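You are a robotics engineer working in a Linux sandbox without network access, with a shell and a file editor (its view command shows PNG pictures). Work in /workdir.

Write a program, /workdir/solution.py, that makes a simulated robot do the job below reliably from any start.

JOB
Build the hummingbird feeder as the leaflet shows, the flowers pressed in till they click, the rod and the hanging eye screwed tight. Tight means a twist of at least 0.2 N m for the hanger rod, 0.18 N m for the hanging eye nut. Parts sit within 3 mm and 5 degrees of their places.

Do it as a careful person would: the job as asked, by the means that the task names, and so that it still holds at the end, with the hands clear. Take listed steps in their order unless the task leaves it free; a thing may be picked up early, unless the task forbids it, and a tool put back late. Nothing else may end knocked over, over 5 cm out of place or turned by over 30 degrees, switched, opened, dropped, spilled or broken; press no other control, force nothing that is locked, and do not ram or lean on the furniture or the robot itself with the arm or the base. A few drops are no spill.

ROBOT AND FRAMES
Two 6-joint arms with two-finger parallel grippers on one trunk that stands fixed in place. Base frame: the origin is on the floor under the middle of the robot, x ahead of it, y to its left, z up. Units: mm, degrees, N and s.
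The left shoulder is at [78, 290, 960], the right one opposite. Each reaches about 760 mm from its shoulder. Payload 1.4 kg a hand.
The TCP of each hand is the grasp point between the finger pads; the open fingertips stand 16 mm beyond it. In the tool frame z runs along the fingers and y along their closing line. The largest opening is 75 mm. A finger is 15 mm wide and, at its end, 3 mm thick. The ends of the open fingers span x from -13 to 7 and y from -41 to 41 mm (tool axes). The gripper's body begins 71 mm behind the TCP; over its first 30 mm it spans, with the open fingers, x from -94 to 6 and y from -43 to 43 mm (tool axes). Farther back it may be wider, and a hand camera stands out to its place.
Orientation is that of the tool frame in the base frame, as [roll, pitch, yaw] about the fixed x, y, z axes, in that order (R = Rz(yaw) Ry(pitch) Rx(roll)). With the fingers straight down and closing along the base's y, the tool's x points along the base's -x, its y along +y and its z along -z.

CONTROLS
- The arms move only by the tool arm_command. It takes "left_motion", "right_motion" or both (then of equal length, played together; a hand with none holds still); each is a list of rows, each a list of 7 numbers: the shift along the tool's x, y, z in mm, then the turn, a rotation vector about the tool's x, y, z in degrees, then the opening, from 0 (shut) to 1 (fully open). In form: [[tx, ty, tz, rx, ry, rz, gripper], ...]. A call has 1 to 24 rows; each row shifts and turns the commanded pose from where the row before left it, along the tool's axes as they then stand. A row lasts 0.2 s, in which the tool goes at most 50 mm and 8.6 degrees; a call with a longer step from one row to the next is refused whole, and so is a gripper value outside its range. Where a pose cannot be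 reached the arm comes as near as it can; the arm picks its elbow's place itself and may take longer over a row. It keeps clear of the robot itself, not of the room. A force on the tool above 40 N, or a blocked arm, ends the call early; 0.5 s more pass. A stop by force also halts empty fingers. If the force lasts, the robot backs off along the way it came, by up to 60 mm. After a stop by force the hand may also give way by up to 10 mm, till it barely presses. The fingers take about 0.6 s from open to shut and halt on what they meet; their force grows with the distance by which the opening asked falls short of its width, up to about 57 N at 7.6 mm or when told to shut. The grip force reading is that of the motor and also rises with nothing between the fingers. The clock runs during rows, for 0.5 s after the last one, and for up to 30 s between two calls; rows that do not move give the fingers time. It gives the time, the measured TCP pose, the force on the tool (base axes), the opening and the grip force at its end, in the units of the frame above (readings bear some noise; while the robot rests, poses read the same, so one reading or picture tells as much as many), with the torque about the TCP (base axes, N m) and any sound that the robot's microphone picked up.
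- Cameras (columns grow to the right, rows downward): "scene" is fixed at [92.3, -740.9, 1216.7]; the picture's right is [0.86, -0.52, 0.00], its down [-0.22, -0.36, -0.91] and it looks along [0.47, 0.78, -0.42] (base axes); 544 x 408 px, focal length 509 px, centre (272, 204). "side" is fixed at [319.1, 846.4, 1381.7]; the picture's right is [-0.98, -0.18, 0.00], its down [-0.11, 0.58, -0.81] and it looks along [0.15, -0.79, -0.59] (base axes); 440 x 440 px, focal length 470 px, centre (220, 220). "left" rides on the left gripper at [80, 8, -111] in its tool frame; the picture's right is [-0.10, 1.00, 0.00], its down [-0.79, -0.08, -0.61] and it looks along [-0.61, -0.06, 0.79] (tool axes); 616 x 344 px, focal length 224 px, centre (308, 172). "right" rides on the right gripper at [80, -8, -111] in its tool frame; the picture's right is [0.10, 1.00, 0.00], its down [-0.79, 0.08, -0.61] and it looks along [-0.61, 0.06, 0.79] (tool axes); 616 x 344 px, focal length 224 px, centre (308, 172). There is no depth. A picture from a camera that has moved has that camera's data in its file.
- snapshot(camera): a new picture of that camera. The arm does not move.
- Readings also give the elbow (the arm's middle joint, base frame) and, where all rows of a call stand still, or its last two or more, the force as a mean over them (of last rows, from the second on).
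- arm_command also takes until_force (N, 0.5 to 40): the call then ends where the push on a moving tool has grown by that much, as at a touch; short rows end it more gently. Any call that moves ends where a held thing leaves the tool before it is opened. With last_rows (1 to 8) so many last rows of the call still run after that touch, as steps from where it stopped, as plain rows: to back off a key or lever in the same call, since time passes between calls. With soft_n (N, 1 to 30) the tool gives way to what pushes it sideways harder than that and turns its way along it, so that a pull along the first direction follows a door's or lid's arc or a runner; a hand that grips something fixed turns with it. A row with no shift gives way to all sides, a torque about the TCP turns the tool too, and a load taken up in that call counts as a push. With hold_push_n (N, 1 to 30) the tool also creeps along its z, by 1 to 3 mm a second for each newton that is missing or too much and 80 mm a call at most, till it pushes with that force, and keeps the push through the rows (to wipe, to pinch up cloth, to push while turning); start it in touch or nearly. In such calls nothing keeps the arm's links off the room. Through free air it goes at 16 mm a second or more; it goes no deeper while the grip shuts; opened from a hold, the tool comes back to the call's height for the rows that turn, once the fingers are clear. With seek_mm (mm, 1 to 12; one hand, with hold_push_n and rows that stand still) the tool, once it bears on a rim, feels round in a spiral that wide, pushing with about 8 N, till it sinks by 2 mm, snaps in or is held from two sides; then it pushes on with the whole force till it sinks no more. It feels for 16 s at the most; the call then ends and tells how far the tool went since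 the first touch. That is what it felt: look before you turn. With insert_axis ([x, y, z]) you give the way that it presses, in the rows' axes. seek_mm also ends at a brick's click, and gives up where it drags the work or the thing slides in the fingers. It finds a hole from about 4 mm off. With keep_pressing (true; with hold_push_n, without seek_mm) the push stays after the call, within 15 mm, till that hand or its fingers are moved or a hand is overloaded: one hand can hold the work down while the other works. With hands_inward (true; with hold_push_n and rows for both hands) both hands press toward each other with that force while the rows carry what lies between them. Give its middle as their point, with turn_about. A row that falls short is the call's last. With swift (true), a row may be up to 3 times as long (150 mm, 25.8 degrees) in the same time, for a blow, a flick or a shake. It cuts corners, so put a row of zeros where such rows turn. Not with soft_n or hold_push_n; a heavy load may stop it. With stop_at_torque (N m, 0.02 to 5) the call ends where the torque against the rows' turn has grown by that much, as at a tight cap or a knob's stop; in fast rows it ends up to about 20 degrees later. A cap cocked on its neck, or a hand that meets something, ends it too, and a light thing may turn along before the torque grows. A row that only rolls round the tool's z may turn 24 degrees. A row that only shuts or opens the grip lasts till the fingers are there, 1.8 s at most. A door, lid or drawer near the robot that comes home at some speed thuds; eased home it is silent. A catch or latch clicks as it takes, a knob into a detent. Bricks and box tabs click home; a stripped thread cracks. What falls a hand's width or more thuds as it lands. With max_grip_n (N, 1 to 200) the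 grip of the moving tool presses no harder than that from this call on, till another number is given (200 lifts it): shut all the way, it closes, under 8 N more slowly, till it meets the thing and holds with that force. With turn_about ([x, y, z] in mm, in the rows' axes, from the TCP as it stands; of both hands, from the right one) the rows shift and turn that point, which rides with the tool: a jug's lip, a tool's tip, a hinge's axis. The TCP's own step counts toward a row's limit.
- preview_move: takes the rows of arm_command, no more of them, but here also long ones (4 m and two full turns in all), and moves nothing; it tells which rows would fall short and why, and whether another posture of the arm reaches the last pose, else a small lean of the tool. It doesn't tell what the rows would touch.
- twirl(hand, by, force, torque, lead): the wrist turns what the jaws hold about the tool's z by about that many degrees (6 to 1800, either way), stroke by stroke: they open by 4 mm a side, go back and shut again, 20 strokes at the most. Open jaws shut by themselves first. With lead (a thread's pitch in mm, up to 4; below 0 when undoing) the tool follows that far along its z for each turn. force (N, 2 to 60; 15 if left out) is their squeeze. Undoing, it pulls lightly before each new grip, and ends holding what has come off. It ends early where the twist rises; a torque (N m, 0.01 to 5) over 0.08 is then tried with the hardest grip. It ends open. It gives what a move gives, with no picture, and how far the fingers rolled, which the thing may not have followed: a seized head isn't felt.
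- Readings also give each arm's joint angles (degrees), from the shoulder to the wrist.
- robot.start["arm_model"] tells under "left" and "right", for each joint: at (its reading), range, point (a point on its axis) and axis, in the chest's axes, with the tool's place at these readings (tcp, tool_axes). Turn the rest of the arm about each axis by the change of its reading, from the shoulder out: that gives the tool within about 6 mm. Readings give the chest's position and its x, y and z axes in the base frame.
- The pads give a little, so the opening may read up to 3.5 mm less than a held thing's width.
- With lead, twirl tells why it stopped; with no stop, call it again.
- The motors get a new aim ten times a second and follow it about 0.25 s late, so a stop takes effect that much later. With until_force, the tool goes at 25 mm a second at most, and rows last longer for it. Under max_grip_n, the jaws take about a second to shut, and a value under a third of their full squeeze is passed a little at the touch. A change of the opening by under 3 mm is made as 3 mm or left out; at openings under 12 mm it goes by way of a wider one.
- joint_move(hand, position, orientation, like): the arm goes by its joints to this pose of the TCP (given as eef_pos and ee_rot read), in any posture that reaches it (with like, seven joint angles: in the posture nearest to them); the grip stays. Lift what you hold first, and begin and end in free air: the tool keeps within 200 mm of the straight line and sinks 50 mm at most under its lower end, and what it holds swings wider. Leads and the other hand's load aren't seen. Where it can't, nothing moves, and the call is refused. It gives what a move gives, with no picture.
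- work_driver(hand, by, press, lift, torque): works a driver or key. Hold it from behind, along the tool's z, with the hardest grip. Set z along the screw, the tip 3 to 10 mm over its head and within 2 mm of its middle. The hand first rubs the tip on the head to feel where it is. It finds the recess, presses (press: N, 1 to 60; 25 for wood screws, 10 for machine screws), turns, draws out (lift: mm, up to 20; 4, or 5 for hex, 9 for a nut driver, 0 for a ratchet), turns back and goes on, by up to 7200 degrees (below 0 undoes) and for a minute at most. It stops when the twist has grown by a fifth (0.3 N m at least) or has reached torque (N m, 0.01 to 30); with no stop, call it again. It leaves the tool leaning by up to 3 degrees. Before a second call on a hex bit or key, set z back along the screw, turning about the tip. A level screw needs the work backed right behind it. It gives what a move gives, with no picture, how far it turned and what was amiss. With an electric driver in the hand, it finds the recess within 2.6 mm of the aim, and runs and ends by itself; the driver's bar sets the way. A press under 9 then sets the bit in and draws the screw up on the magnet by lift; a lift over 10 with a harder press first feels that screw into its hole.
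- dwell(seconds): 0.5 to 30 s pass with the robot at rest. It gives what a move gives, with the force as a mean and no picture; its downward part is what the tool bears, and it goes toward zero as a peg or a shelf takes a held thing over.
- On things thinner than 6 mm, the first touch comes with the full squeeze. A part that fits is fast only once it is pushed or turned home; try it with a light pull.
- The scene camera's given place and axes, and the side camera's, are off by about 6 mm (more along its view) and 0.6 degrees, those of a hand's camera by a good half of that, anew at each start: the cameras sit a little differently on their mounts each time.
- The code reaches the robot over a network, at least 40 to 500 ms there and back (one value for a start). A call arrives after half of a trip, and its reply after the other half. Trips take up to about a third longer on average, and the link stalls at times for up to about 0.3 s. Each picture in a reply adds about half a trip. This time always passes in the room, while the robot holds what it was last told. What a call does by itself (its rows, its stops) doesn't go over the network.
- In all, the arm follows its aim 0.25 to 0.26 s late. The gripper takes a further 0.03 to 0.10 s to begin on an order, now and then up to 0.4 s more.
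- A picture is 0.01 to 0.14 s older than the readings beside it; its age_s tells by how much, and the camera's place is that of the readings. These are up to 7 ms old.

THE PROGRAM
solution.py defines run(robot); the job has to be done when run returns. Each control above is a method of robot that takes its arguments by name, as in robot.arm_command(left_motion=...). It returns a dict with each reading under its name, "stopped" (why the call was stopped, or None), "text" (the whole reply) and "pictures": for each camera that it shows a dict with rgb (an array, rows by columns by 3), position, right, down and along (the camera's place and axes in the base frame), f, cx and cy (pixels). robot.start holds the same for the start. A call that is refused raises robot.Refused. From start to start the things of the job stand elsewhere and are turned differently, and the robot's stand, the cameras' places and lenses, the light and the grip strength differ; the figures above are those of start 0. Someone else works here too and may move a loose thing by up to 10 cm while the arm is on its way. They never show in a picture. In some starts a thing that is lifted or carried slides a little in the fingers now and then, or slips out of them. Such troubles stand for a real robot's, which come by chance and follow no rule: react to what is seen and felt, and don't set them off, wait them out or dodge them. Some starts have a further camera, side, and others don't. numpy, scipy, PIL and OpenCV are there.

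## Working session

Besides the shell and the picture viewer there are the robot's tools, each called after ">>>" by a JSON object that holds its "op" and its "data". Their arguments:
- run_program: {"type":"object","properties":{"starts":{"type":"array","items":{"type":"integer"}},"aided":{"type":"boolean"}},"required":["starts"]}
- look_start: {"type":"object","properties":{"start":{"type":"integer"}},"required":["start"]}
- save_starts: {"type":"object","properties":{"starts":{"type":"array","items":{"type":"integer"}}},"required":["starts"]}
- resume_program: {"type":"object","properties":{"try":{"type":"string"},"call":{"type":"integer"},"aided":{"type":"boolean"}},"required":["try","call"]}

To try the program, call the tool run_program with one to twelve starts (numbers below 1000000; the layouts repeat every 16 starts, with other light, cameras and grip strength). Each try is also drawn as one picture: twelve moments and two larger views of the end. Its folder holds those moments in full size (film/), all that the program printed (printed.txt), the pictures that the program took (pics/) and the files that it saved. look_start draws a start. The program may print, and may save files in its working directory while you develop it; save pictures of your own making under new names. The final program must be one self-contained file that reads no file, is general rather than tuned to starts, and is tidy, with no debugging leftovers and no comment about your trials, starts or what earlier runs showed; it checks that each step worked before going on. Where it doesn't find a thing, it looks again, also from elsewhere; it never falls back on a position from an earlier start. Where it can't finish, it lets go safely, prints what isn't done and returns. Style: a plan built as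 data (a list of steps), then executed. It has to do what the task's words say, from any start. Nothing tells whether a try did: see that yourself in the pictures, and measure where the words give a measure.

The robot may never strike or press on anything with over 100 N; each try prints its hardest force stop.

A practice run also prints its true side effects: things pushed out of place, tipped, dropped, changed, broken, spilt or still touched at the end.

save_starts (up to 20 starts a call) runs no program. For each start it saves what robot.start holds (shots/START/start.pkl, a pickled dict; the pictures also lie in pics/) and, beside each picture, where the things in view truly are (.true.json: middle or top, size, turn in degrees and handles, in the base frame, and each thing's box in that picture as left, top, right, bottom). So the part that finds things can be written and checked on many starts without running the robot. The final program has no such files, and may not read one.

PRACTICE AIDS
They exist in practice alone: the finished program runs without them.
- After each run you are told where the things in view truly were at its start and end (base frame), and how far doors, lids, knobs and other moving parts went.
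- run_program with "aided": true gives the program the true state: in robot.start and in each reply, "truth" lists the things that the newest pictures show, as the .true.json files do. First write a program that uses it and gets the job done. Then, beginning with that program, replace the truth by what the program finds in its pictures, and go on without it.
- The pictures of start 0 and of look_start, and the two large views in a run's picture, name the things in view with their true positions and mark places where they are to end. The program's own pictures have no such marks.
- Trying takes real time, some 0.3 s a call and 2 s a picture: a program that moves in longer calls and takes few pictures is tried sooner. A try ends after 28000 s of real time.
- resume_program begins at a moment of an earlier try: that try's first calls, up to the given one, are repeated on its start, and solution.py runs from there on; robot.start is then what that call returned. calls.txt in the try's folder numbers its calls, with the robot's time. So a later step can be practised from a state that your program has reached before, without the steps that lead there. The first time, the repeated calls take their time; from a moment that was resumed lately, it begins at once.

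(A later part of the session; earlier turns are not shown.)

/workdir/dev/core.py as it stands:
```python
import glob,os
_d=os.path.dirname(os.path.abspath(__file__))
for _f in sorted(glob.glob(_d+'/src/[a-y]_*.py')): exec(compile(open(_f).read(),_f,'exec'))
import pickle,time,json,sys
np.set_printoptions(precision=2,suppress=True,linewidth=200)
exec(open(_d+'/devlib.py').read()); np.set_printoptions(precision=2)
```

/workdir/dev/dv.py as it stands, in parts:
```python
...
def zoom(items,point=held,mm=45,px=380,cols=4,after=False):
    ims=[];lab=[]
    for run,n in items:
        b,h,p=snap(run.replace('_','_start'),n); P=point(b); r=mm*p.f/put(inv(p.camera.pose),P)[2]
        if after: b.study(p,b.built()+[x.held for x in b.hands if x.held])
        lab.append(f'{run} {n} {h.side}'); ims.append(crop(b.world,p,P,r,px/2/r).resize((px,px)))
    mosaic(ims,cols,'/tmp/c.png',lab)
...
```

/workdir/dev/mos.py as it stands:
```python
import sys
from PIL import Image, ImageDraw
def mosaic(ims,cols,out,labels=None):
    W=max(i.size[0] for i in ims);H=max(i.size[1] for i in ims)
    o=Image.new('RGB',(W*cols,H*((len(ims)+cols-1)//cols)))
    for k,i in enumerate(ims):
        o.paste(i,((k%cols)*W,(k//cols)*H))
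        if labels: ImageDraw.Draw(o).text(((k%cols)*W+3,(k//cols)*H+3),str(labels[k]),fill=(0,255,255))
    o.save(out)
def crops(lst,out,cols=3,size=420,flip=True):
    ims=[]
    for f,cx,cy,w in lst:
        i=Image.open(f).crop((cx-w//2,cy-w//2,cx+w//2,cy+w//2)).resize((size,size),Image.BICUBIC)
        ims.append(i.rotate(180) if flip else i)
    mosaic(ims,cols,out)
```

```bash
cd /workdir/dev; ./lg 016_1 94 500 230
```

```text
94 released True 0.8 0.87 0.34 -0.31 True TRUE basin [437,227,778] yaw -91 tilt 0 | ring [0,2,47] yaw 151 tilt 0
94 CHECKPOINT 4
94 STEP put the perch ring on the cover True
94 CHECKPOINT 5
94 STEP bring the feeder within easy reach True
96 confirm rod 0.93 [454.7,-184.8,743.9] 0.02
96 fetch rod [452.9,-186.8,746.3] ('left',(36.9),45)
96 relay rod left 3.86 0.11 [393.7,488.9,741.5] True
97 move left [434.7,-155.3,886.6] 45.01 spare -2.45
105 took rod 4.9 [1.2,0.1,-1.2,0.1,-0.3,0.2]
113 confirm rod 0.76 [391.6,486.9,743.0] 0.16
113 fetch rod [391.5,488.6,746.0] ('left',(0.1),8)
121 took rod 4.9 [0.7,0.4,-0.8,-0.2,-0.4,-0.1]
128 aim 7.24 [-0.7,-2.7,0.0] tilt 0.17 ricoricororo
131 regain rod 0.44 0.0 [0.0,0.0,0.0,0.0,0.0,0.0]
131 aim 6.99 [-0.0,-0.8,-0.1] tilt 0.53 ricoricororo
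135 dipped -3.03 aside 0.57 tilt 1.26 TRUE basin [438,228,779] yaw -90 tilt 1 | ring [0,1,48] yaw 151 tilt 1 | rod [1,0,134] yaw -46 tilt 1
139 regain rod 0.0 0.0 [0.0,0.0,0.0,0.0,0.0,0.0]
142 regain rod 0.0 0.0 [0.0,0.0,0.0,0.0,0.0,0.0]
143 pull 112.5 before 7.64 after 7.77 rose 9.92 True TRUE basin [433,231,788] yaw -93 tilt 2 | ring [0,1,57] yaw 149 tilt 2 | rod [3,-1,144] yaw -155 tilt 2
149 released True 7.38 0.66 1.16 -0.06 True TRUE basin [431,231,778] yaw -93 tilt 0 | ring [0,1,47] yaw 149 tilt 0 | rod [0,0,134] yaw -155 tilt 0
149 CHECKPOINT 10
149 STEP start the hanger rod on its thread True
149 stroke left 7.5 97.5 -127.5
162 stroked 6.7 along 3.0 twist 0.07 [437.8,210.3,746.6] TRUE basin [432,231,778] yaw -93 tilt 0 | ring [0,1,47] yaw 149 tilt 0 | rod [0,0,133] yaw -20 tilt 0
170 stroked 5.99 along 0.0 twist 0.05 [437.5,209.9,746.7] TRUE basin [432,231,778] yaw -93 tilt 0 | ring [0,1,47] yaw 149 tilt 0 | rod [0,0,132] yaw 116 tilt 0
178 stroked 5.15 along 0.0 twist 0.07 [437.3,209.3,746.7] TRUE basin [432,231,778] yaw -93 tilt 0 | ring [0,1,47] yaw 149 tilt 0 | rod [0,0,131] yaw -109 tilt 0
186 stroked 4.55 along 0.0 twist 0.06 [437.5,209.1,746.7] TRUE basin [432,231,778] yaw -93 tilt 0 | ring [0,1,47] yaw 149 tilt 0 | rod [0,0,130] yaw 27 tilt 0
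194 stroked 3.83 along 0.0 twist 0.05 [437.8,208.8,746.7] TRUE basin [432,231,778] yaw -93 tilt 0 | ring [0,1,47] yaw 149 tilt 0 | rod [0,0,130] yaw 163 tilt 0
202 stroked 2.95 along 0.0 twist 0.06 [438.0,208.7,746.7] TRUE basin [432,231,778] yaw -94 tilt 0 | ring [0,1,47] yaw 148 tilt 0 | rod [0,0,129] yaw -61 tilt 0
210 stroked 2.35 along 0.0 twist 0.07 [438.5,208.6,746.8] TRUE basin [432,230,778] yaw -94 tilt 0 | ring [1,1,47] yaw 148 tilt 0 | rod [0,0,128] yaw 74 tilt 0
218 stroked 1.91 along 0.0 twist 0.07 [439.1,208.6,746.8] TRUE basin [433,230,778] yaw -94 tilt 0 | ring [0,1,47] yaw 148 tilt 0 | rod [0,0,127] yaw -150 tilt 0
226 stroked 1.08 along 0.0 twist 0.05 [439.2,208.5,746.8] TRUE basin [433,230,778] yaw -94 tilt 0 | ring [0,1,47] yaw 148 tilt 0 | rod [0,0,127] yaw -14 tilt 0
228 leg 14.0 0.15 [-2.4,-0.1,13.9] 41.76
229 leg 14.0 0.36 [-2.5,0.7,14.5] 42.49
230 leg 19.0 0.37 [-2.3,0.1,18.6] 41.37
235 wrenched 0.42 along 36.0 [450.8,209.5,747.1] TRUE basin [445,233,778] yaw -138 tilt 0 | ring [1,0,47] yaw 103 tilt 0 | rod [0,0,126] yaw -100 tilt 0
236 CHECKPOINT 11
236 STEP screw the hanger rod tight True
238 confirm roof 0.98 [642.0,448.6,746.6] 0.05
238 fetch roof [641.6,448.7,746.7] ('left',(3.2),30)
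246 took roof 26.9 [2.4,0.2,-0.2,-0.0,0.7,0.1]
253 aim 8.31 [1.6,1.3,-0.0] tilt 0.13 ricorororo
256 aim 8.85 [0.2,-0.1,-0.0] tilt 1.03 ricorororo
260 dipped -6.54 aside 0.86 tilt 2.12 TRUE basin [445,233,778] yaw -138 tilt 0 | roof [-1,0,188] yaw 65 tilt 2
261 lower 36.18 0.87
262 lower 19.62 0.98
263 lower 2.5 1.09
264 lower 0.75 0.61
269 released True 1.91 1.32 0.36 -0.18 True TRUE basin [445,232,778] yaw -138 tilt 0 | roof [0,0,137] yaw 66 tilt 0
269 CHECKPOINT 12
269 STEP slide the rain roof onto the rod True
272 confirm cup 1.0 [596.5,49.3,744.2] 2.31
272 fetch cup [595.3,50.0,745.1] ('left',(3.2),30)
272 move left [567.1,57.5,808.4] 30.09 spare -1.15
280 took cup 52.0 [1.1,0.2,-0.3,-0.0,0.2,-0.1]
281 move left [447.5,210.3,984.7] 30.19 spare -0.74
284 regain cup 0.42 0.0 [0.0,0.0,0.0,0.0,0.0,0.0]
287 regain cup 0.41 0.0 [0.0,0.0,0.0,0.0,0.0,0.0]
287 aim 9.67 [-1.0,-1.0,0.0] tilt 0.27 rorirocorocucu
290 regain cup 0.43 0.0 [0.0,0.0,0.0,0.0,0.0,0.0]
290 aim 9.53 [1.7,1.6,-0.0] tilt 1.15 rorirocorocucu
293 regain cup 0.43 0.0 [0.0,0.0,0.0,0.0,0.0,0.0]
293 aim 10.44 [0.4,0.7,-0.0] tilt 0.9 rorirocorocucu
297 dipped -6.92 aside 0.89 tilt 2.63 TRUE basin [445,232,778] yaw -138 tilt 0 | cup [-1,0,201] yaw -14 tilt 2
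298 lower 17.2 0.45
299 lower 2.75 0.8
300 lower 2.43 1.54
305 released True 2.42 0.76 0.48 -0.03 True TRUE basin [445,233,778] yaw -138 tilt 0 | cup [1,0,173] yaw -15 tilt 0
305 CHECKPOINT 13
305 STEP slide the ant moat onto the rod True
307 confirm nut 0.63 [538.4,-233.2,758.1] 93.52
307 fetch nut [538.4,-233.2,758.1] None
307 relay nut right 7.18 2.53 [376.7,-9.4,742.5] True
315 took nut 23.5 [2.3,0.4,0.7,-1.7,-0.1,1.8]
323 confirm nut 0.0 [378.2,-9.8,744.8] 0.42
327 confirm nut 1.0 [377.5,-10.7,742.8] 2.56
327 fetch nut [377.5,-10.7,742.8] ('left',(2.7),15)
328 move left [362.8,3.9,810.7] 17.44 spare -1.82
338 took nut 24.8 [-2.5,0.2,0.3,-1.2,1.5,1.1]
344 aim 8.98 [-0.3,-2.2,-0.0] tilt 0.47 rocuricoronu
347 aim 7.65 [0.5,-0.9,-0.0] tilt 0.78 rocuricoronu
350 aim 7.62 [0.9,0.9,-0.0] tilt 1.32 rocuricoronu
353 aim 7.4 [1.4,2.7,-0.0] tilt 0.93 rocuricoronu
356 aim 7.67 [-0.9,-0.3,0.0] tilt 0.55 rocuriconu
359 aim 7.7 [-0.2,-0.5,0.0] tilt 0.62 rocuriconu
363 dipped -2.29 aside 0.69 tilt 2.08 TRUE basin [445,233,778] yaw -138 tilt 0 | ring [1,0,47] yaw 103 tilt 0 | nut [-2,1,215] yaw -86 tilt 0
371 pull 82.5 before 5.48 after 5.18 rose 2.34 True TRUE basin [437,235,781] yaw -138 tilt 2 | ring [1,0,50] yaw 103 tilt 2 | nut [7,-1,215] yaw -170 tilt 2
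377 released True 3.33 3.01 1.51 -2.34 False TRUE basin [438,235,778] yaw -138 tilt 0 | ring [1,0,47] yaw 103 tilt 0 | nut [0,0,212] yaw -170 tilt 0
380 released True 7.63 0.91 1.85 -0.72 True TRUE basin [438,235,778] yaw -138 tilt 0 | ring [1,0,47] yaw 103 tilt 0 | nut [0,0,212] yaw -170 tilt 0
380 CHECKPOINT 14
380 STEP start the hanging eye on its thread True
380 stroke left 7.5 97.5 -127.5
393 stroked 6.93 along 0.0 twist 0.06 [442.7,215.9,746.0] TRUE basin [438,235,778] yaw -139 tilt 0 | ring [0,0,47] yaw 103 tilt 0 | nut [0,0,211] yaw -35 tilt 0
402 stroked 6.32 along 0.0 twist 0.05 [443.2,214.0,746.1] TRUE basin [437,234,778] yaw -139 tilt 0 | ring [1,1,47] yaw 102 tilt 0 | nut [0,0,211] yaw 100 tilt 0
411 stroked 5.79 along 0.0 twist 0.02 [443.8,213.4,746.1] TRUE basin [437,234,778] yaw -139 tilt 0 | ring [1,0,47] yaw 102 tilt 0 | nut [0,0,210] yaw -125 tilt 0
419 stroked 5.24 along 0.0 twist 0.07 [443.6,213.0,746.0] TRUE basin [437,234,778] yaw -140 tilt 0 | ring [0,0,47] yaw 102 tilt 0 | nut [0,0,209] yaw 10 tilt 0
427 stroked 4.71 along 0.0 twist 0.05 [443.7,213.5,746.0] TRUE basin [436,234,778] yaw -140 tilt 0 | ring [1,0,47] yaw 102 tilt 0 | nut [0,0,209] yaw 146 tilt 0
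436 stroked 3.88 along 0.0 twist 0.03 [443.1,213.2,746.1] TRUE basin [436,233,778] yaw -140 tilt 0 | ring [1,1,47] yaw 101 tilt 0 | nut [0,0,208] yaw -79 tilt 0
445 stroked 3.06 along 0.0 twist 0.05 [442.4,212.8,746.1] TRUE basin [435,233,778] yaw -140 tilt 0 | ring [1,0,47] yaw 101 tilt 0 | nut [0,0,208] yaw 56 tilt 0
455 stroked 2.39 along 3.0 twist 0.08 [443.0,211.2,746.0] TRUE basin [435,233,778] yaw -141 tilt 0 | ring [0,0,47] yaw 101 tilt 0 | nut [0,0,207] yaw -170 tilt 0
466 stroked 2.02 along 0.0 twist 0.07 [439.5,212.7,746.1] TRUE basin [435,232,778] yaw -142 tilt 0 | ring [0,0,47] yaw 100 tilt 0 | nut [0,0,206] yaw -34 tilt 0
477 stroked 1.96 along 36.0 twist 0.18 [427.1,209.7,746.3] TRUE basin [422,230,778] yaw 102 tilt 0 | ring [0,-1,47] yaw -16 tilt 0 | nut [0,0,206] yaw 102 tilt 0
478 stroke left 7.5 97.5 -127.5
486 leg 14.0 0.3 [-2.4,-0.6,15.3] 43.11
487 leg 19.0 0.44 [-1.4,0.5,20.9] 44.49
492 wrenched 1.64 along 39.0 [428.7,207.7,746.5] TRUE basin [422,228,778] yaw 62 tilt 0 | ring [0,0,47] yaw -57 tilt 0 | nut [0,0,206] yaw 40 tilt 0
493 CHECKPOINT 15
493 STEP screw the hanging eye tight True
498 DONE
```

```bash
cd /workdir/dev; cat src/i_looking.py; cat dv.py
```

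```text
# ---------------------------------------------------------------- looking

# Hand, place of the TCP, azimuth and pitch from which its camera sees a stretch of the table.
LOOKOUTS = [('left', 330, 370, 1000, 5, 0), ('left', 470, 300, 975, 0, 12), ('right', 330, -270, 1000, 0, 0),
            ('right', 470, -200, 975, 8, 12), ('left', 450, 140, 970, -15, 12), ('right', 420, -60, 970, 20, 12),
            ('left', 320, 150, 995, -15, -3), ('right', 460, -380, 970, -8, 12), ('left', 440, 460, 970, 15, 12),
            ('right', 300, -80, 995, 20, -3)]
ASIDE = {'left': (250, 420, 990), 'right': (250, -380, 990)}

# How far a held part may have slid down between the fingers, and by how much it may have swung.
SLIPS = [(0, 0), (0, 11), (0, -11), (7, 0), (15, 0), (23, 0), (-6, 0), (0, 24), (0, -24), (8, 14), (8, -14)]


class Looker:
    """Moves the hands about and keeps track of the parts."""

    def __init__(self, robot):
        self.robot, self.world = robot, World()
        self.left, self.right = self.hands = [Hand(robot, self.world, side) for side in ('left', 'right')]
        self.parts = self.world.parts
        for name in PARTS:
            self.parts[name] = Body(self.world, None, np.eye(4), np.zeros(6), name.split()[0])
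        self.basin = self.parts['basin']

    def other(self, hand):
        return self.right if hand is self.left else self.left

    def built(self):
        """What shows where the build stands, the best marks first. The basin counts until the cover hides it."""
        return [part for part in map(self.parts.get, ('ring', 'roof', 'cover', 'rod', 'cup')) if part.fitted] or [self.basin]

    def study(self, picture, parts):
        """Measures those of the parts that the picture shows; returns the ones that it confirms."""
        seen = []
        for part in dict.fromkeys(mark for part in parts for mark in (self.built() if part is self.basin else [part])):
            quality = part.known and self.world.track(picture, part, 3.0 if part.parent is None else 1.5)
            if part.parent is picture.camera.parent and quality < 0.45 and self.world.outline(picture, part, 8)[1] > 0.25:
                quality = self.regain(picture, part, quality) or quality
            if quality:
                settle(self.world, part.parent if part.fitted else part)
                seen.append(part)
            self.trace('study', picture.camera.parent.side, part.kind, round(float(quality), 2), quiet=True)
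        return seen

    def regain(self, picture, part, quality):
        """Looks for a held part along the ways in which it may slide and swing between the fingers."""
        local, down = part.local, unit(-part.parent.pose[2, :3] * (1, 0, 1))

        def trial(slide, swing):
            part.put_at(frame(slide * down, rot((0, swing, 0))) @ local, [2.5, 0.5, 3, 1.5, 5, 1.5])
            return self.world.track(picture, part, 0)
        found = self.world.best_of(part, (partial(trial, *slip) for slip in SLIPS), 0.6, 0.75)
        self.trace('regain', part.kind, round(float(quality), 2), round(found, 2), gap(local, part.local))
        return found

    def refind(self, picture):
        """Looks for the whole build farther afield, in case it has been moved or has turned."""
        mark, local = self.built()[0], self.basin.local
        keyed = [part for part in self.built() if part.shape.symmetry]

        def trial(shift):
            self.basin.put_at(frame(shift) @ local, [25, 25, 1, 0.3, 0.3, 0])
            for least in (0.2, 0.5):
                quality = self.world.track(picture, mark, 4, least)
                self.basin.loosen([4, 4, 0, 0, 0, 0])
                if quality and keyed:
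                    self.basin.put_at(self.basin.local @ spin(self.world.turn_to_fit(picture, keyed[0])), [4, 4, 1, 0.3, 0.3, 3])
            return quality
        found = self.world.best_of(self.basin, (partial(trial, shift) for shift in [np.zeros(3), *60 * around(np.arange(6) * 60)]), 0.55, 0.7)
        self.trace('refind', round(found, 2), gap(local, self.basin.local))
        return found

    def landmarks(self, picture):
        """The parts on the table that the picture shows, the largest first."""
        eye = picture.camera.pose
        near = [part for part in self.world.things() if not part.carried and (part in self.built() or not part.fitted and part is not self.basin)
                and picture.within(put(inv(eye), part.place)) and norm(part.place - eye[:3, 3]) < PATCH[part.kind][2] - 40]
        return sorted(near, key=lambda part: norm(part.place - eye[:3, 3]) / part.shape.size)

    def confirm(self, picture, part):
        """Measures a loose part; where it fits poorly, tries the other ways in which it may rest there."""
        quality = self.world.track(picture, part, 3.0)
        if quality < 0.72 and part.shape.radius < 30 and self.world.outline(picture, part, 8)[1] > 0.45:
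            pixel = picture.pixel(put(inv(picture.camera.pose) @ part.pose, STANCES[part.kind][0].seen * UP))
            if self.world.best_of(part, stances(self.world, picture, part, pixel), max(quality, 0.55), 0.78):
                quality, part.level = 1.0, False
        self.trace('confirm', part.kind, round(float(quality), 2), part.place, angle(part.pose[:3, 2], UP))
        return quality > 0.45

    def overview(self, hand, wanted=None):
        """Checks all that the hand's camera shows against what is believed, and looks for what is missing."""
        picture = hand.picture()
        if hand.width > 40 and not hand.held:
            self.world.track(picture, hand)
        for part in self.landmarks(picture):
            loose = part.parent is None
            if self.confirm(picture, part) if part is wanted and loose else self.study(picture, [part]):
                part.sure = True
                settle(self.world, part)
            elif loose and (part is wanted or self.world.outline(picture, part, 8)[1] > 0.7):
                part.sure = False
        flowers = sorted((part for part in self.world.things() if part.kind == 'flower'),
                         key=lambda part: (part.parent is None, part is not wanted, not part.sure))
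        for i, flower in enumerate(flowers):
            if flower.parent is None and any(twin.known and norm(twin.place - flower.place) < 20 for twin in flowers[:i]):
                flower.known = flower.sure = False
        find(self.world, picture)

    def look(self, hand, *parts):
        return self.study(hand.picture(), parts)

    def measure(self, hand, *parts):
        """Both cameras look at the build and at the parts. Returns those that either of them confirms."""
        marks, pictures = [part for part in self.built() if part not in parts], [eye.picture() for eye in (hand, self.other(hand))]
        seen = [part for picture in pictures for part in self.study(picture, marks)]
        if not seen and any(self.refind(picture) for picture in pictures[::-1]):
            seen = [part for picture in pictures for part in self.study(picture, marks)]
        if not seen:
            self.basin.sure = False
            raise Trouble('the basin is not where it was')
        return seen + [part for picture in pictures for part in self.study(picture, parts)]

    def stand_aside(self, hand):
        self.move(hand, frame(ASIDE[hand.side], pointing(0, 0)), yielding=True)

    def make_room(self, hand, *poses):
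        """Sends the other hand aside if it is in the way of this one at any of the tool poses."""
        other = self.other(hand)
        points = np.concatenate([hand.cloud(hand.reach(pose)[0]) for pose in poses])
        if other.clearance(other.pose[None], points, other.width)[0][0] < 45:
            self.stand_aside(other)

    def move(self, hand, pose, yielding=False):
        """Takes the tool to a pose by a free way. Unless it yields to the other hand, that one makes room."""
        q, room = hand.reach(pose)
        if room < -2:
            raise Trouble('the %s arm does not reach' % hand.side)
        if not yielding:
            self.make_room(hand, pose)
        spare, path = hand.route(q)
        if spare < -5 and not yielding and norm(self.other(hand).pose[:3, 3] - ASIDE[self.other(hand).side]) > 50:
            self.stand_aside(self.other(hand))
            spare, path = hand.route(q)
        if spare < -5:
            spare, path = max((spare, path), hand.detour(q), key=lambda way: way[0])
        self.trace('move', hand.side, pose[:3, 3], angle(pose[:3, 2], -UP), 'spare', spare, quiet=spare > 0)
        if spare < -12:
            raise Trouble('there is no free way for the %s arm' % hand.side)
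        hand.travel(path, 60 if hand.held else 80)

    def lookout(self, side, x, y, z, azimuth, pitch):
        """Looks out from there, or from higher up if the build is in the way."""
        hand = getattr(self, side)
        poses = frame([(x - 0.6 * up, y, z + up) for up in (0, 40, 80, 120)], pointing(azimuth, pitch))
        poses = poses[(hand.clearance(poses, hand.obstacles(arms=False), OPEN)[0] > 30) & (hand.reach(poses)[1] > 0)]
        if len(poses) and not hand.held:
            hand.grip = 1.0
            self.move(hand, poses[0])
            self.overview(hand)

    def survey(self):
        for count, lookout in enumerate(LOOKOUTS):
            if count >= 4 and all(part.sure for part in self.parts.values() if part.shape.radius > 20):
                break
            self.lookout(*lookout)

    def view_pose(self, hand, point, distances, pitches, points, target=None, slope=-0.42):
        """A pose from which this hand's camera sees the point, with the gripper clear of the points."""
        azimuth, mount = heading(point - hand.chain.points[0]), hand.camera.local
        for distance in distances:
            for pitch in pitches:
                for turn in (0, 15, -15, 35, -35):
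                    R = pointing(azimuth + turn, pitch)
                    eye = point - distance * R @ mount[:3, :3] @ unit(np.array([0, slope, 1]))
                    pose = frame(eye - R @ mount[:3, 3], R)
                    if hand.reach(pose)[1] > 4 and (target is None or self.world.past_parts(eye, point[None], target).all()):
                        near, low = hand.clearance(pose[None], points, OPEN)
                        if near[0] > 50 and low[0] > self.world.board + 40:
                            return pose

    def viewers(self, point, target=None, distances=(230, 270, 320, 380)):
        """Takes one free hand after the other to where its camera sees the point from close by."""
        for hand in sorted(self.hands, key=lambda hand: norm(point - hand.chain.points[0])):
            pose = self.view_pose(hand, point, distances, (10, 22, 35, 0), hand.obstacles(arms=False), target)
            if pose is not None and not hand.held:
                hand.grip = 1.0
                self.move(hand, pose)
                yield hand

    def inspect(self, point, part):
        """Looks for the part at a point, from close by."""
        part.sure = False
        for hand in self.viewers(point + 10 * UP, part):
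            self.overview(hand, part)
            break
        return part.sure

    def locate_build(self):
        """Finds the basin with what is mounted on it."""
        if self.basin in self.built():
            return self.locate(self.basin)
        for hand in self.viewers(self.basin.place + 50 * UP, distances=(270, 320, 380)):
            picture = hand.picture()
            if self.built()[0] in self.study(picture, self.built()) or self.refind(picture):
                self.basin.sure = True
                return
        raise Trouble('the feeder is nowhere to be seen')

    def locate(self, part):
        """Finds a loose part: where it was last seen, else at whatever looked like it, else from the lookouts."""
        if part.known and self.inspect(part.place, part):
            return
        part.hand_to(None)
        checked = []
        for lookout in [None] + LOOKOUTS:
            if lookout:
                self.lookout(*lookout)
            leads = sorted((lead for lead in self.world.leads if lead[1] == part.kind), key=lambda lead: -lead[0])
            self.world.leads = [lead for lead in self.world.leads if lead[1] != part.kind]
            fresh = [point for _, _, point in leads if all(norm(point - old) > 60 for old in checked)]
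            for point in [part.place] if part.sure else fresh[:2]:
                if part.sure or all(norm(point - old) > 60 for old in checked):
                    checked.append(point)
                    if self.inspect(point, part) and (norm(part.place - point) < 60 or self.inspect(part.place, part)):
                        return
        raise Trouble('the %s is nowhere to be seen' % part.kind)

    def watch(self, hand, point, *poses):
        """Puts the other hand where its camera sees the build up to the point, clear of this hand's poses."""
        other, foot = self.other(hand), self.basin.place + 45 * UP
        points = np.concatenate([other.obstacles()] + [hand.cloud(hand.reach(pose)[0]) for pose in poses])
        distances = np.array([220, 260, 310, 370]) + 0.25 * abs(point[2] - foot[2])
        pose = self.view_pose(other, (point + foot) / 2, distances, (45, 35, 25), points, slope=-0.33)
        if pose is None:
            self.make_room(hand, *poses)
        elif norm(gap(other.pose, pose)[:3]) > 25:
            other.grip = 1.0
            self.move(other, pose)
from core import *
from mos import *
NAME={'basin':'nectar basin','cover':'feeder cover','ring':'perch ring','roof':'feeder rain roof','cup':'ant moat cup','rod':'hanger rod','nut':'hanging eye nut','flower':'flower port'}
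def truth(s):
    th={}
    for f in glob.glob(f'/workdir/shots/{s%16}/pics/*.true.json'):
        for t in json.load(open(f))['things']: th[(t['name'],tuple(t['centre']))]=t
    return list(th.values())
def errors(w,th):
    G=np.eye(4)
    for it in range(3):
        o={}; X=[]
        for n,p in w.parts.items():
            if not p.known: o[n]=None; continue
            c0=put(p.pose,p.shape.middle); c=put(G,c0); ts=[t for t in th if t['name']==NAME[p.kind]]
            if not ts: continue
            t=min(ts,key=lambda t:norm(c-t['centre'])); o[n]=np.r_[c-t['centre'],angle(p.pose[:3,2],UP)-t['tilt']]
            if p.kind in('basin','ring','cover','rod','roof') and norm(o[n][:2])<50: X.append((c0,t['centre']))
        if len(X)<2: break
        a,b=np.array(X).transpose(1,0,2); u,v=a-a.mean(0),b-b.mean(0); y=np.degrees(np.arctan2(np.cross(u,v)[:,2].sum(),(u*v)[:,:2].sum()))
        G=frame(b.mean(0))@spin(y)@frame(-a.mean(0))
    w.G=G
    return o
def draw(w,pic,bodies=None,k=2,box=None):
    im=cv2.resize((255*(pic.rgb/255)**.75).astype(np.uint8),None,fx=k,fy=k,interpolation=cv2.INTER_CUBIC)
    for b in bodies or w.things():
        o,_=w.outline(pic,b,3)
        for p in pic.pixel(put(inv(pic.camera.pose)@b.pose,o.points)): cv2.circle(im,tuple(((p+.5)*k).astype(int).tolist()),1 if k>2 else 0,(0,255,255),-1)
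    im=Image.fromarray(im)
    return im.crop([int(v*k) for v in box]) if box is not None else im
def world_for(st):
    w=World(); A={h:Arm(w,st,h) for h in ('left','right')}
    for n in PARTS: w.parts[n]=Body(w,None,np.eye(4),[0]*6,n.split()[0])
    return w,A
def entries(run):
    f=open(f'/workdir/runs/{run}/log.pkl','rb')
    while True:
        try: yield pickle.load(f)
        except EOFError: return
class Replay:
    Refused=RuntimeError
    def __init__(s,run): s.it=entries(run); s.start=next(s.it)[3]
    def __getattr__(s,k):
        def call(**kw):
            e=next(s.it); assert e[0]==k,(e[0],k); return e[3]
        return call
def snaps(run):
    for e in entries(run):
        if e[0]=='snapshot' and e[4] is not None:
            b=loads(e[4]); h=getattr(b,e[2]['camera']); yield e[1],b,h,Picture(h.camera,e[3]['pictures'][h.side])
def snap(run,n):
    for e in entries(run):
        if e[0]=='snapshot' and e[4] is not None and e[1]>=n:
            b=loads(e[4]); h=getattr(b,e[2]['camera']); return b,h,Picture(h.camera,e[3]['pictures'][h.side])
def crop(w,pic,point,r,k,bodies=None):
    u=pic.pixel(put(inv(pic.camera.pose),point)); return draw(w,pic,bodies,k=k,box=(*(u-r),*(u+r)))
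def show(items,cols=2,k=1.0,around_=None,r=90):
    ims=[];lab=[]
    for run,n in items:
        b,h,p=snap(run.replace('_','_start'),n); lab.append(f'{run} {n} {h.side}')
        ims.append(crop(b.world,p,around_(b),r,k) if around_ else draw(b.world,p,k=k))
    mosaic(ims,cols,'/tmp/c.png',lab)
def held(b):
    p=(b.left.held or b.right.held); return put(p.pose,p.shape.middle)
def zoom(items,point=held,mm=45,px=380,cols=4,after=False):
    ims=[];lab=[]
    for run,n in items:
        b,h,p=snap(run.replace('_','_start'),n); P=point(b); r=mm*p.f/put(inv(p.camera.pose),P)[2]
        if after: b.study(p,b.built()+[x.held for x in b.hands if x.held])
        lab.append(f'{run} {n} {h.side}'); ims.append(crop(b.world,p,P,r,px/2/r).resize((px,px)))
    mosaic(ims,cols,'/tmp/c.png',lab)
Looker.trace=Hand.trace=lambda *a,**k:None
def replay(run,n0,n1,at=None,quiet=True):
    """re-runs the filter from snapshot n0 with the present code"""
    b=None; Q=[]
    for e in entries(run.replace('_','_start')):
        if e[1]<n0: continue
        if e[1]>n1: break
        if b is None:
            if e[0]!='snapshot' or e[4] is None: continue
            b=loads(e[4]); part=b.left.held or b.right.held
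        if e[0]=='arm_command':
            for a in b.hands: a.read(e[3])
        elif e[2]['camera']!='scene':
            h=getattr(b,e[2]['camera']); p=Picture(h.camera,e[3]['pictures'][h.side]); b.study(p,b.built()); Q.append((h is part.parent,b.world.track(p,part,1.5)))
        else:
            m=min([Mount(part,k) for k in range(4)] if part.kind=='flower' else [Mount(part)],key=lambda m:m.aside); T=e[3]['truth']; B=[t for t in T if t['name']==NAME['basin']][0]['centre']
            t=min([t for t in T if t['name']==NAME[part.kind]],key=lambda t:norm(np.subtract(t['centre'],B)-(put(part.pose,part.shape.middle)-put(b.basin.pose,b.basin.shape.middle))))
            d=put(part.pose,part.shape.middle)-put(b.basin.pose,b.basin.shape.middle)-np.subtract(t['centre'],B)
            print(f"  {run} {e[1]} h {m.height-m.seat.mouth:.1f} aside {m.aside:.1f} tilt {m.tilt:.0f}/{t['tilt']} truez {t['centre'][2]-744:.0f} err",d.round(1))
    Q=np.array(Q); print(run,'own',Q[Q[:,0]>0,1].mean().round(2),'other',Q[Q[:,0]==0,1].mean().round(2))
```

```bash
cd /workdir/dev; ./lg 016_0 98 330 200 | grep -v "regain"
```

```text
98 CHECKPOINT 5
98 STEP bring the feeder within easy reach True
100 confirm flower 0.91 [387.5,158.7,748.7] 0.09
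100 fetch flower [387.9,158.3,747.8] ('left',(1.2),0)
108 took flower 29.0 [-0.3,0.3,-1.1,-0.7,-1.2,-0.2]
114 aim 7.94 [-0.1,0.0,0.1] tilt 0.61 ricofl
118 dipped -3.6 aside 1.56 tilt 2.15 TRUE basin [443,368,778] yaw 99 tilt 0 | flower [39,21,45] yaw 149 tilt 1
119 press 22 2.14 1.89
122 SOUND heard: snap
122 press 30 snap 1.87 1.56
127 released True 1.63 0.94 1.67 -0.72 True TRUE basin [443,368,778] yaw 99 tilt 0 | flower [39,21,42] yaw 149 tilt 0
127 CHECKPOINT 6
127 STEP press in flower 1 True
129 confirm flower 0.89 [349.9,51.0,739.1] 0.05
129 fetch flower [349.9,51.1,739.1] ('left',(1.2),0)
139 took flower 29.0 [-0.1,-0.2,-0.4,0.7,0.5,-0.1]
145 aim 10.2 [0.4,0.4,-0.3] tilt 0.91 ricofl
149 dipped -5.02 aside 1.79 tilt 3.61 TRUE basin [443,368,778] yaw 99 tilt 0 | flower [38,21,42] yaw 149 tilt 0 | flower [-39,-21,43] yaw -2 tilt 1
150 SOUND heard: snap
150 press 22 snap 1.79 2.16
155 released True 2.37 0.93 0.45 0.07 True TRUE basin [443,368,778] yaw 99 tilt 0 | flower [38,21,42] yaw 149 tilt 0 | flower [-39,-21,42] yaw -2 tilt 0
155 CHECKPOINT 7
155 STEP press in flower 2 True
157 confirm flower 0.69 [385.2,-4.0,748.1] 0.04
157 fetch flower [385.2,-4.0,748.1] ('left',(1.2),0)
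168 took flower 29.0 [-1.3,0.4,-1.5,-0.6,-0.9,0.5]
174 aim 9.44 [1.7,0.6,-0.8] tilt 1.08 ricofl
177 aim 8.96 [1.3,0.2,-0.6] tilt 1.13 ricofl
180 aim 9.4 [1.5,0.0,-0.7] tilt 1.34 ricofl
183 aim 8.68 [-1.8,-0.3,0.8] tilt 0.83 ricofl
186 aim 8.66 [-0.2,0.0,0.1] tilt 0.87 ricofl
190 dipped 2.34 aside 1.64 tilt 1.51 TRUE basin [443,368,778] yaw 99 tilt 0 | flower [38,21,42] yaw 149 tilt 0 | flower [24,-39,50] yaw -106 tilt 2 | flower [-39,-21,42] yaw -2 tilt 0
194 dipped 2.6 aside 1.56 tilt 1.57 TRUE basin [443,368,778] yaw 99 tilt 0 | flower [38,21,42] yaw 149 tilt 0 | flower [24,-39,50] yaw -106 tilt 2 | flower [-39,-21,42] yaw -2 tilt 0
198 dipped 2.4 aside 1.4 tilt 1.93 TRUE basin [443,368,778] yaw 99 tilt 0 | flower [38,21,42] yaw 149 tilt 0 | flower [24,-39,50] yaw -107 tilt 2 | flower [-39,-21,42] yaw -2 tilt 0
202 aim 6.71 [-0.3,-1.8,0.2] tilt 0.29 ricofl
205 aim 7.42 [0.2,-0.4,-0.1] tilt 0.44 ricofl
209 dipped 2.28 aside 1.3 tilt 1.04 TRUE basin [443,368,778] yaw 99 tilt 0 | flower [38,21,42] yaw 149 tilt 0 | flower [23,-39,50] yaw -105 tilt 2 | flower [-39,-21,42] yaw -3 tilt 0
213 dipped 2.52 aside 1.35 tilt 1.12 TRUE basin [443,368,778] yaw 99 tilt 0 | flower [38,21,42] yaw 148 tilt 0 | flower [23,-40,50] yaw -105 tilt 2 | flower [-39,-21,42] yaw -3 tilt 0
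217 dipped 2.35 aside 1.23 tilt 1.27 TRUE basin [442,368,778] yaw 99 tilt 0 | flower [39,20,42] yaw 148 tilt 0 | flower [24,-40,50] yaw -106 tilt 2 | flower [-39,-21,42] yaw -3 tilt 0
221 aim 8.06 [2.4,0.4,-1.1] tilt 0.72 ricofl
224 aim 9.07 [-3.4,0.0,1.5] tilt 0.86 ricofl
227 aim 10.1 [-0.3,-0.3,0.1] tilt 0.28 ricofl
231 dipped 2.96 aside 3.82 tilt 1.07 TRUE basin [442,368,778] yaw 99 tilt 0 | flower [39,20,42] yaw 148 tilt 0 | flower [27,-39,50] yaw -107 tilt 3 | flower [-39,-21,42] yaw -3 tilt 0
235 dipped 3.17 aside 3.66 tilt 1.17 TRUE basin [442,368,778] yaw 99 tilt 0 | flower [39,20,42] yaw 148 tilt 0 | flower [27,-39,50] yaw -107 tilt 3 | flower [-39,-21,42] yaw -3 tilt 0
239 dipped 2.96 aside 2.8 tilt 1.84 TRUE basin [442,368,778] yaw 99 tilt 0 | flower [39,20,42] yaw 148 tilt 0 | flower [26,-39,50] yaw -107 tilt 2 | flower [-39,-21,42] yaw -3 tilt 0
243 aim 7.22 [-0.0,0.9,-0.0] tilt 0.3 ricofl
246 aim 7.22 [-0.0,0.2,0.0] tilt 0.29 ricofl
250 dipped 2.47 aside 0.28 tilt 0.79 TRUE basin [442,368,778] yaw 99 tilt 0 | flower [39,21,42] yaw 148 tilt 0 | flower [23,-40,50] yaw -107 tilt 3 | flower [-39,-21,42] yaw -3 tilt 0
254 dipped 2.7 aside 0.41 tilt 0.88 TRUE basin [442,368,778] yaw 99 tilt 0 | flower [39,21,42] yaw 148 tilt 0 | flower [23,-40,50] yaw -107 tilt 3 | flower [-39,-21,42] yaw -3 tilt 0
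258 dipped 2.76 aside 0.25 tilt 1.02 TRUE basin [442,368,778] yaw 99 tilt 0 | flower [39,21,42] yaw 148 tilt 0 | flower [23,-39,50] yaw -108 tilt 3 | flower [-39,-20,42] yaw -3 tilt 0
262 aim 7.98 [0.1,2.4,-0.1] tilt 0.36 ricofl
265 aim 8.09 [0.3,-0.2,-0.1] tilt 0.45 ricofl
269 dipped 2.79 aside 2.95 tilt 0.97 TRUE basin [442,368,778] yaw 99 tilt 0 | flower [39,21,42] yaw 148 tilt 0 | flower [24,-37,50] yaw -106 tilt 3 | flower [-39,-20,42] yaw -3 tilt 0
273 dipped 3.14 aside 2.85 tilt 0.96 TRUE basin [442,369,778] yaw 99 tilt 0 | flower [39,20,42] yaw 148 tilt 0 | flower [24,-38,50] yaw -106 tilt 3 | flower [-39,-21,42] yaw -3 tilt 0
277 dipped 3.17 aside 2.87 tilt 1.22 TRUE basin [442,369,778] yaw 99 tilt 0 | flower [38,20,42] yaw 148 tilt 0 | flower [24,-38,50] yaw -107 tilt 3 | flower [-40,-20,42] yaw -3 tilt 0
281 aim 7.87 [0.9,-2.4,-0.4] tilt 0.62 ricofl
284 aim 7.72 [-0.0,0.4,0.0] tilt 0.96 ricofl
288 dipped 3.1 aside 3.94 tilt 1.42 TRUE basin [442,369,778] yaw 99 tilt 0 | flower [38,20,42] yaw 148 tilt 0 | flower [24,-43,50] yaw -106 tilt 3 | flower [-40,-20,42] yaw -3 tilt 0
292 dipped 3.45 aside 3.88 tilt 1.44 TRUE basin [442,369,778] yaw 99 tilt 0 | flower [38,20,42] yaw 148 tilt 0 | flower [24,-43,50] yaw -106 tilt 3 | flower [-40,-20,42] yaw -3 tilt 0
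296 dipped 3.56 aside 3.77 tilt 1.71 TRUE basin [442,369,778] yaw 99 tilt 0 | flower [38,20,42] yaw 147 tilt 0 | flower [24,-43,50] yaw -107 tilt 3 | flower [-40,-20,42] yaw -4 tilt 0
297 TROUBLE Could not press in flower 3: the flower does not go in.
312 confirm flower 0.77 [385.5,-3.6,748.6] 2.12
312 fetch flower [386.1,-4.1,748.7] ('left',(1.2),0)
323 took flower 28.7 [1.4,-0.8,2.5,2.5,0.8,-0.5]
329 aim 9.67 [0.6,0.1,-0.3] tilt 0.45 ricofl
```

```bash
cd /workdir/dev; cat > /tmp/a.py <<'E'
from dv import *
zoom([('016_0',185),('016_0',186),('016_0',188),('016_0',189),('016_0',245),('016_0',246),('016_0',248),('016_0',249)],mm=50,px=400,after=True)
E
rm -f /tmp/c.png; python3 - < /tmp/a.py; cat src/b_shapes.py
```

```text
# ---------------------------------------------------------------- shapes

FINGER = [Block((16, (6.4, -5.5), (0, 2.7)), (-12, (6.5, -29.5), (0, 7.5))),
          Block((-12, (6.5, -29.5), (0, 7.5)), (-32, (7, -50), (0, 16))),
          Block((-32, (7, -50), (0, 16)), (-50, (7, -92), (0, 25)), (-70, (7, -100), (0, 25)))]
PALM = [Block((-68, (6, -94), (-50, 50)), (-101, (6, -94), (-45, 45))),
        Block((-101, (-10, -95), (-36, 36)), (-270, (10, -95), (-50, 50))),
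        Block((-103, (70, 91), (-22, 22)), (-122, (-10, 105), (-22, 22)), (-138, (70, 87), (-22, 22)))]
FINGER_EDGES = [([(6.3, 2.8, 14.9), (6.4, 4.7, 4), (6.5, 7.5, -12), (6.9, 12.4, -24.6)], (0.3, 1, 0)),
                ([(-6.1, 0.2, 13.8), (-17.6, 0.2, 0.5), (-36.4, 1.4, -20.1)], (-0.3, -1, 0)),
                ([(5.1, 0.3, 15.6), (-6, 0.3, 15.6)], (0, -1, 0.3)),
                ([(5.8, 0.3, 15), (6.5, 2.2, 15.1)], (1, 0, 1))]
TIP = 16.0
BOARD = 9.0
PORT_RADIUS = 44.0
STEM = [(0, 0), (2.6, 0), (3.8, 1.6), (3.8, 8.3), (8, 8.3), (8, 16), (14.2, 21), (0, 21)]


def skin(profile):
    """The contour of a turned solid, whose profile runs anticlockwise in (r, z)."""
    a = np.asarray(profile, float)
    run = np.roll(a, -1, 0) - a
    normal = unit(run[:, ::-1] * (1, -1))

    def contour(eye, step):
        found = []
        for (r, z), along, n, before in zip(a, run, normal, np.roll(normal, 1, 0)):
            if r > 0.5 and before[0] * n[1] - before[1] * n[0] > 0:
                P, T, out = circle(r, z * UP, max(10, int(6.3 * r / step)))
                sight = np.c_[((eye - P) * out).sum(1), (eye - P)[:, 2]]
                keep = (sight @ before > 0) != (sight @ n > 0)
                found.append((P[keep], T[keep], out[keep] * (before + n)[0] + UP * (before + n)[1]))
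            if n[0] > 0.05 and norm(along) > 0.7 * step:
                c = (r * n[0] - n[1] * (eye[2] - z)) / (n[0] * norm(eye[:2]) + 1e-6)
                for side in (1, -1) if abs(c) < 1 else ():
                    out = around(heading(eye) + side * np.degrees(np.arccos(c)))
                    P, T = line(r * out + z * UP, (r + along[0]) * out + (z + along[1]) * UP, step)
                    found.append((P, T, np.tile(n[0] * out + n[1] * UP, (len(P), 1))))
        P, T, O = map(np.concatenate, zip(*found))
        keep = ~hidden(a, eye, P + 0.3 * O, through=True)
        return P[keep], T[keep], O[keep]
    return contour


def rim(radius, centre, hole=False):
    """A circular edge that shows from above."""
    def contour(eye, step):
        P, T, O = circle(radius, np.array(centre, float), max(10, int(6.3 * radius / step)))
        keep = np.full(len(P), eye[2] - centre[2] > 0.25 * norm(eye))
        return P[keep], T[keep], O[keep] * (-1 if hole else 1)
    return contour


def wire(radius, path):
    """Both sides of a round bar along path(step)."""
    def contour(eye, step):
        P, T = path(step)[:2]
        out = unit(np.cross(T, eye - P))
        return np.r_[P + radius * out, P - radius * out], np.r_[T, T], np.r_[out, -out]
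    return contour


def petals(eye, step):
    """The flower's outline: its petals and, seen from the side, its stem."""
    found = []
    for way in around(np.arange(6) * 60.0):
        P, T, O = circle(7.0, 9.3 * way + (0, 0, 23.2), max(14, int(50 / step)))
        P[:, 2] -= 1.8 * ((O @ eye > 0) == (eye[2] > 22))
        found.append([x[O @ way > 0.35] for x in (P, T, O)])
    if eye[2] < 0.88 * norm(eye):
        P, T, O = skin(STEM)(eye, step)
        clear = ~hidden([(0, 21), (16, 21), (16, 23), (0, 23)], eye, P + O, through=True)
        found.append((P[clear], T[clear], O[clear]))
    P, T, O = map(np.concatenate, zip(*found))
    keep = ~hidden(STEM, eye, P + O, through=True)
    return P[keep], T[keep], O[keep]


def eye_loop(step):
    P, T, _ = circle(11.0, 0, max(16, int(70 / step)))
    keep = P[:, 1] > -7
    return P[keep][:, [0, 2, 1]] + (0, 0, 26.4), T[keep][:, [0, 2, 1]]


def finger_contours(width):
    def contour(eye, step):
        found = []
        for side in (1, -1):
            for path, out in FINGER_EDGES:
                path = (np.array(path) + (0, width / 2, 0)) * (1, side, 1)
                for a, b in zip(path, path[1:]):
                    P, T = line(a, b, step / 2)
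                    found.append((P, T, np.tile(np.multiply(out, (1, side, 1)), (len(P), 1))))
        return map(np.concatenate, zip(*found))
    return [('dark', contour)]


class Shape:
    """A part in its own frame (origin under its middle, z along its axis), as measured in pictures.

    solid is its turned body, bars are (radius, path) besides, contours are (look of the edge, contour),
    symmetry is the turn about z after which it looks the same (0: any turn).
    """

    def __init__(self, colour, solid, contours, bars=(), symmetry=0):
        self.colour, self.solid, self.symmetry = colour, np.array(solid, float), symmetry
        self.contours = list(contours) + [(colour, wire(*bar)) for bar in bars]
        cloud = [circle(r, z * UP, int(1.1 * r) + 4)[0] for a, b in zip(solid, solid[1:]) for r, z in (a, *line(a, b, 7)[0])]
        self.cloud = np.concatenate(cloud + [path(5)[0] + r * way for r, path in bars for way in (UP, -UP)])
        self.radius, self.height = norm(self.cloud[:, :2]).max(), self.cloud[:, 2].max()
        self.middle, self.size = self.height / 2 * UP, np.hypot(self.radius, self.height / 2)


def make_shapes():
    basin = [(0, 0), (53.4, 0), (64.2, 33.6), (61, 33.6), (52, 3), (9, 3), (7.5, 36), (3.3, 36), (3.3, 67), (0, 68)]
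    cover = [(0, 0), (67.5, 0), (67.5, 9), (12.8, 9), (12.8, 27.8), (0, 27.8)]
    hub = [(13.6, 0), (18.6, 0), (18.6, 15.5), (13.6, 15.5)]
    flower = STEM[:-2] + [(15, 21.5), (15, 23), (0, 23)]
    rod = [(0, 0.5), (14.2, 0.5), (14.2, 12), (8, 12), (3.8, 20), (3.8, 72.5), (11.7, 76.8), (11.7, 79.6), (2.8, 79.6),
           (2.7, 138), (0, 138.5)]
    roof = [(0, 0), (74.2, 0), (74.2, 2), (13.4, 24.7), (13.4, 43.2), (0, 43.2)]
    cup = [(0, 0), (23.7, 0), (26.7, 23.7), (8, 23.7), (8, 27.7), (0, 27.7)]
    nut = [(0, 0), (7.2, 0), (7.2, 4.2), (13.1, 4.2), (13.1, 11.8), (0, 11.8)]
    spokes = [(3.0, lambda step, way=way: line(22 * way + 2.4 * UP, 78 * way + 2.4 * UP, 1.5 * step))
              for way in around(45.0 + 90 * np.arange(4))]
    ports = [('lit', rim(4.1, PORT_RADIUS * way + 9 * UP, hole=True)) for way in around(90.0 * np.arange(4))]
    return {
        'basin': Shape('white', basin, [('white', rim(64.2, (0, 0, 33.6))), ('any', skin([(0, 0), (53.4, 0), (64.2, 33.6), (0, 33.6)])),
                                        ('brass', wire(3.3, lambda step: line((0, 0, 40), (0, 0, 66), step / 2)))]),
        'cover': Shape('red', cover, [('red', skin(cover)), ('any', rim(4.4, (0, 0, 27.8), hole=True))] + ports, symmetry=90),
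        'ring': Shape('green', hub, [('green', skin(hub)), ('any', rim(13.4, (0, 0, 15.5), hole=True))],
                      spokes + [(3.3, lambda step: circle(84.7, 2.8 * UP, int(350 / step)))], symmetry=90),
        'flower': Shape('yellow', flower, [('yellow', petals), ('yellow', rim(3.5, (0, 0, 21.6), hole=True))], symmetry=60),
        'rod': Shape('brass', rod, [('brass', skin(rod))]),
        'roof': Shape('red', roof, [('red', skin(roof)), ('any', rim(3.2, (0, 0, 43.2), hole=True))]),
        'cup': Shape('green', cup, [('green', skin(cup)), ('any', rim(23.7, (0, 0, 23.7), hole=True)),
                                    ('any', rim(8, (0, 0, 27.7))), ('any', rim(3.3, (0, 0, 27.7), hole=True))]),
        'nut': Shape('brass', nut, [('brass', skin(nut))], [(1.7, eye_loop)], symmetry=180),
    }


SHAPES = make_shapes()
```

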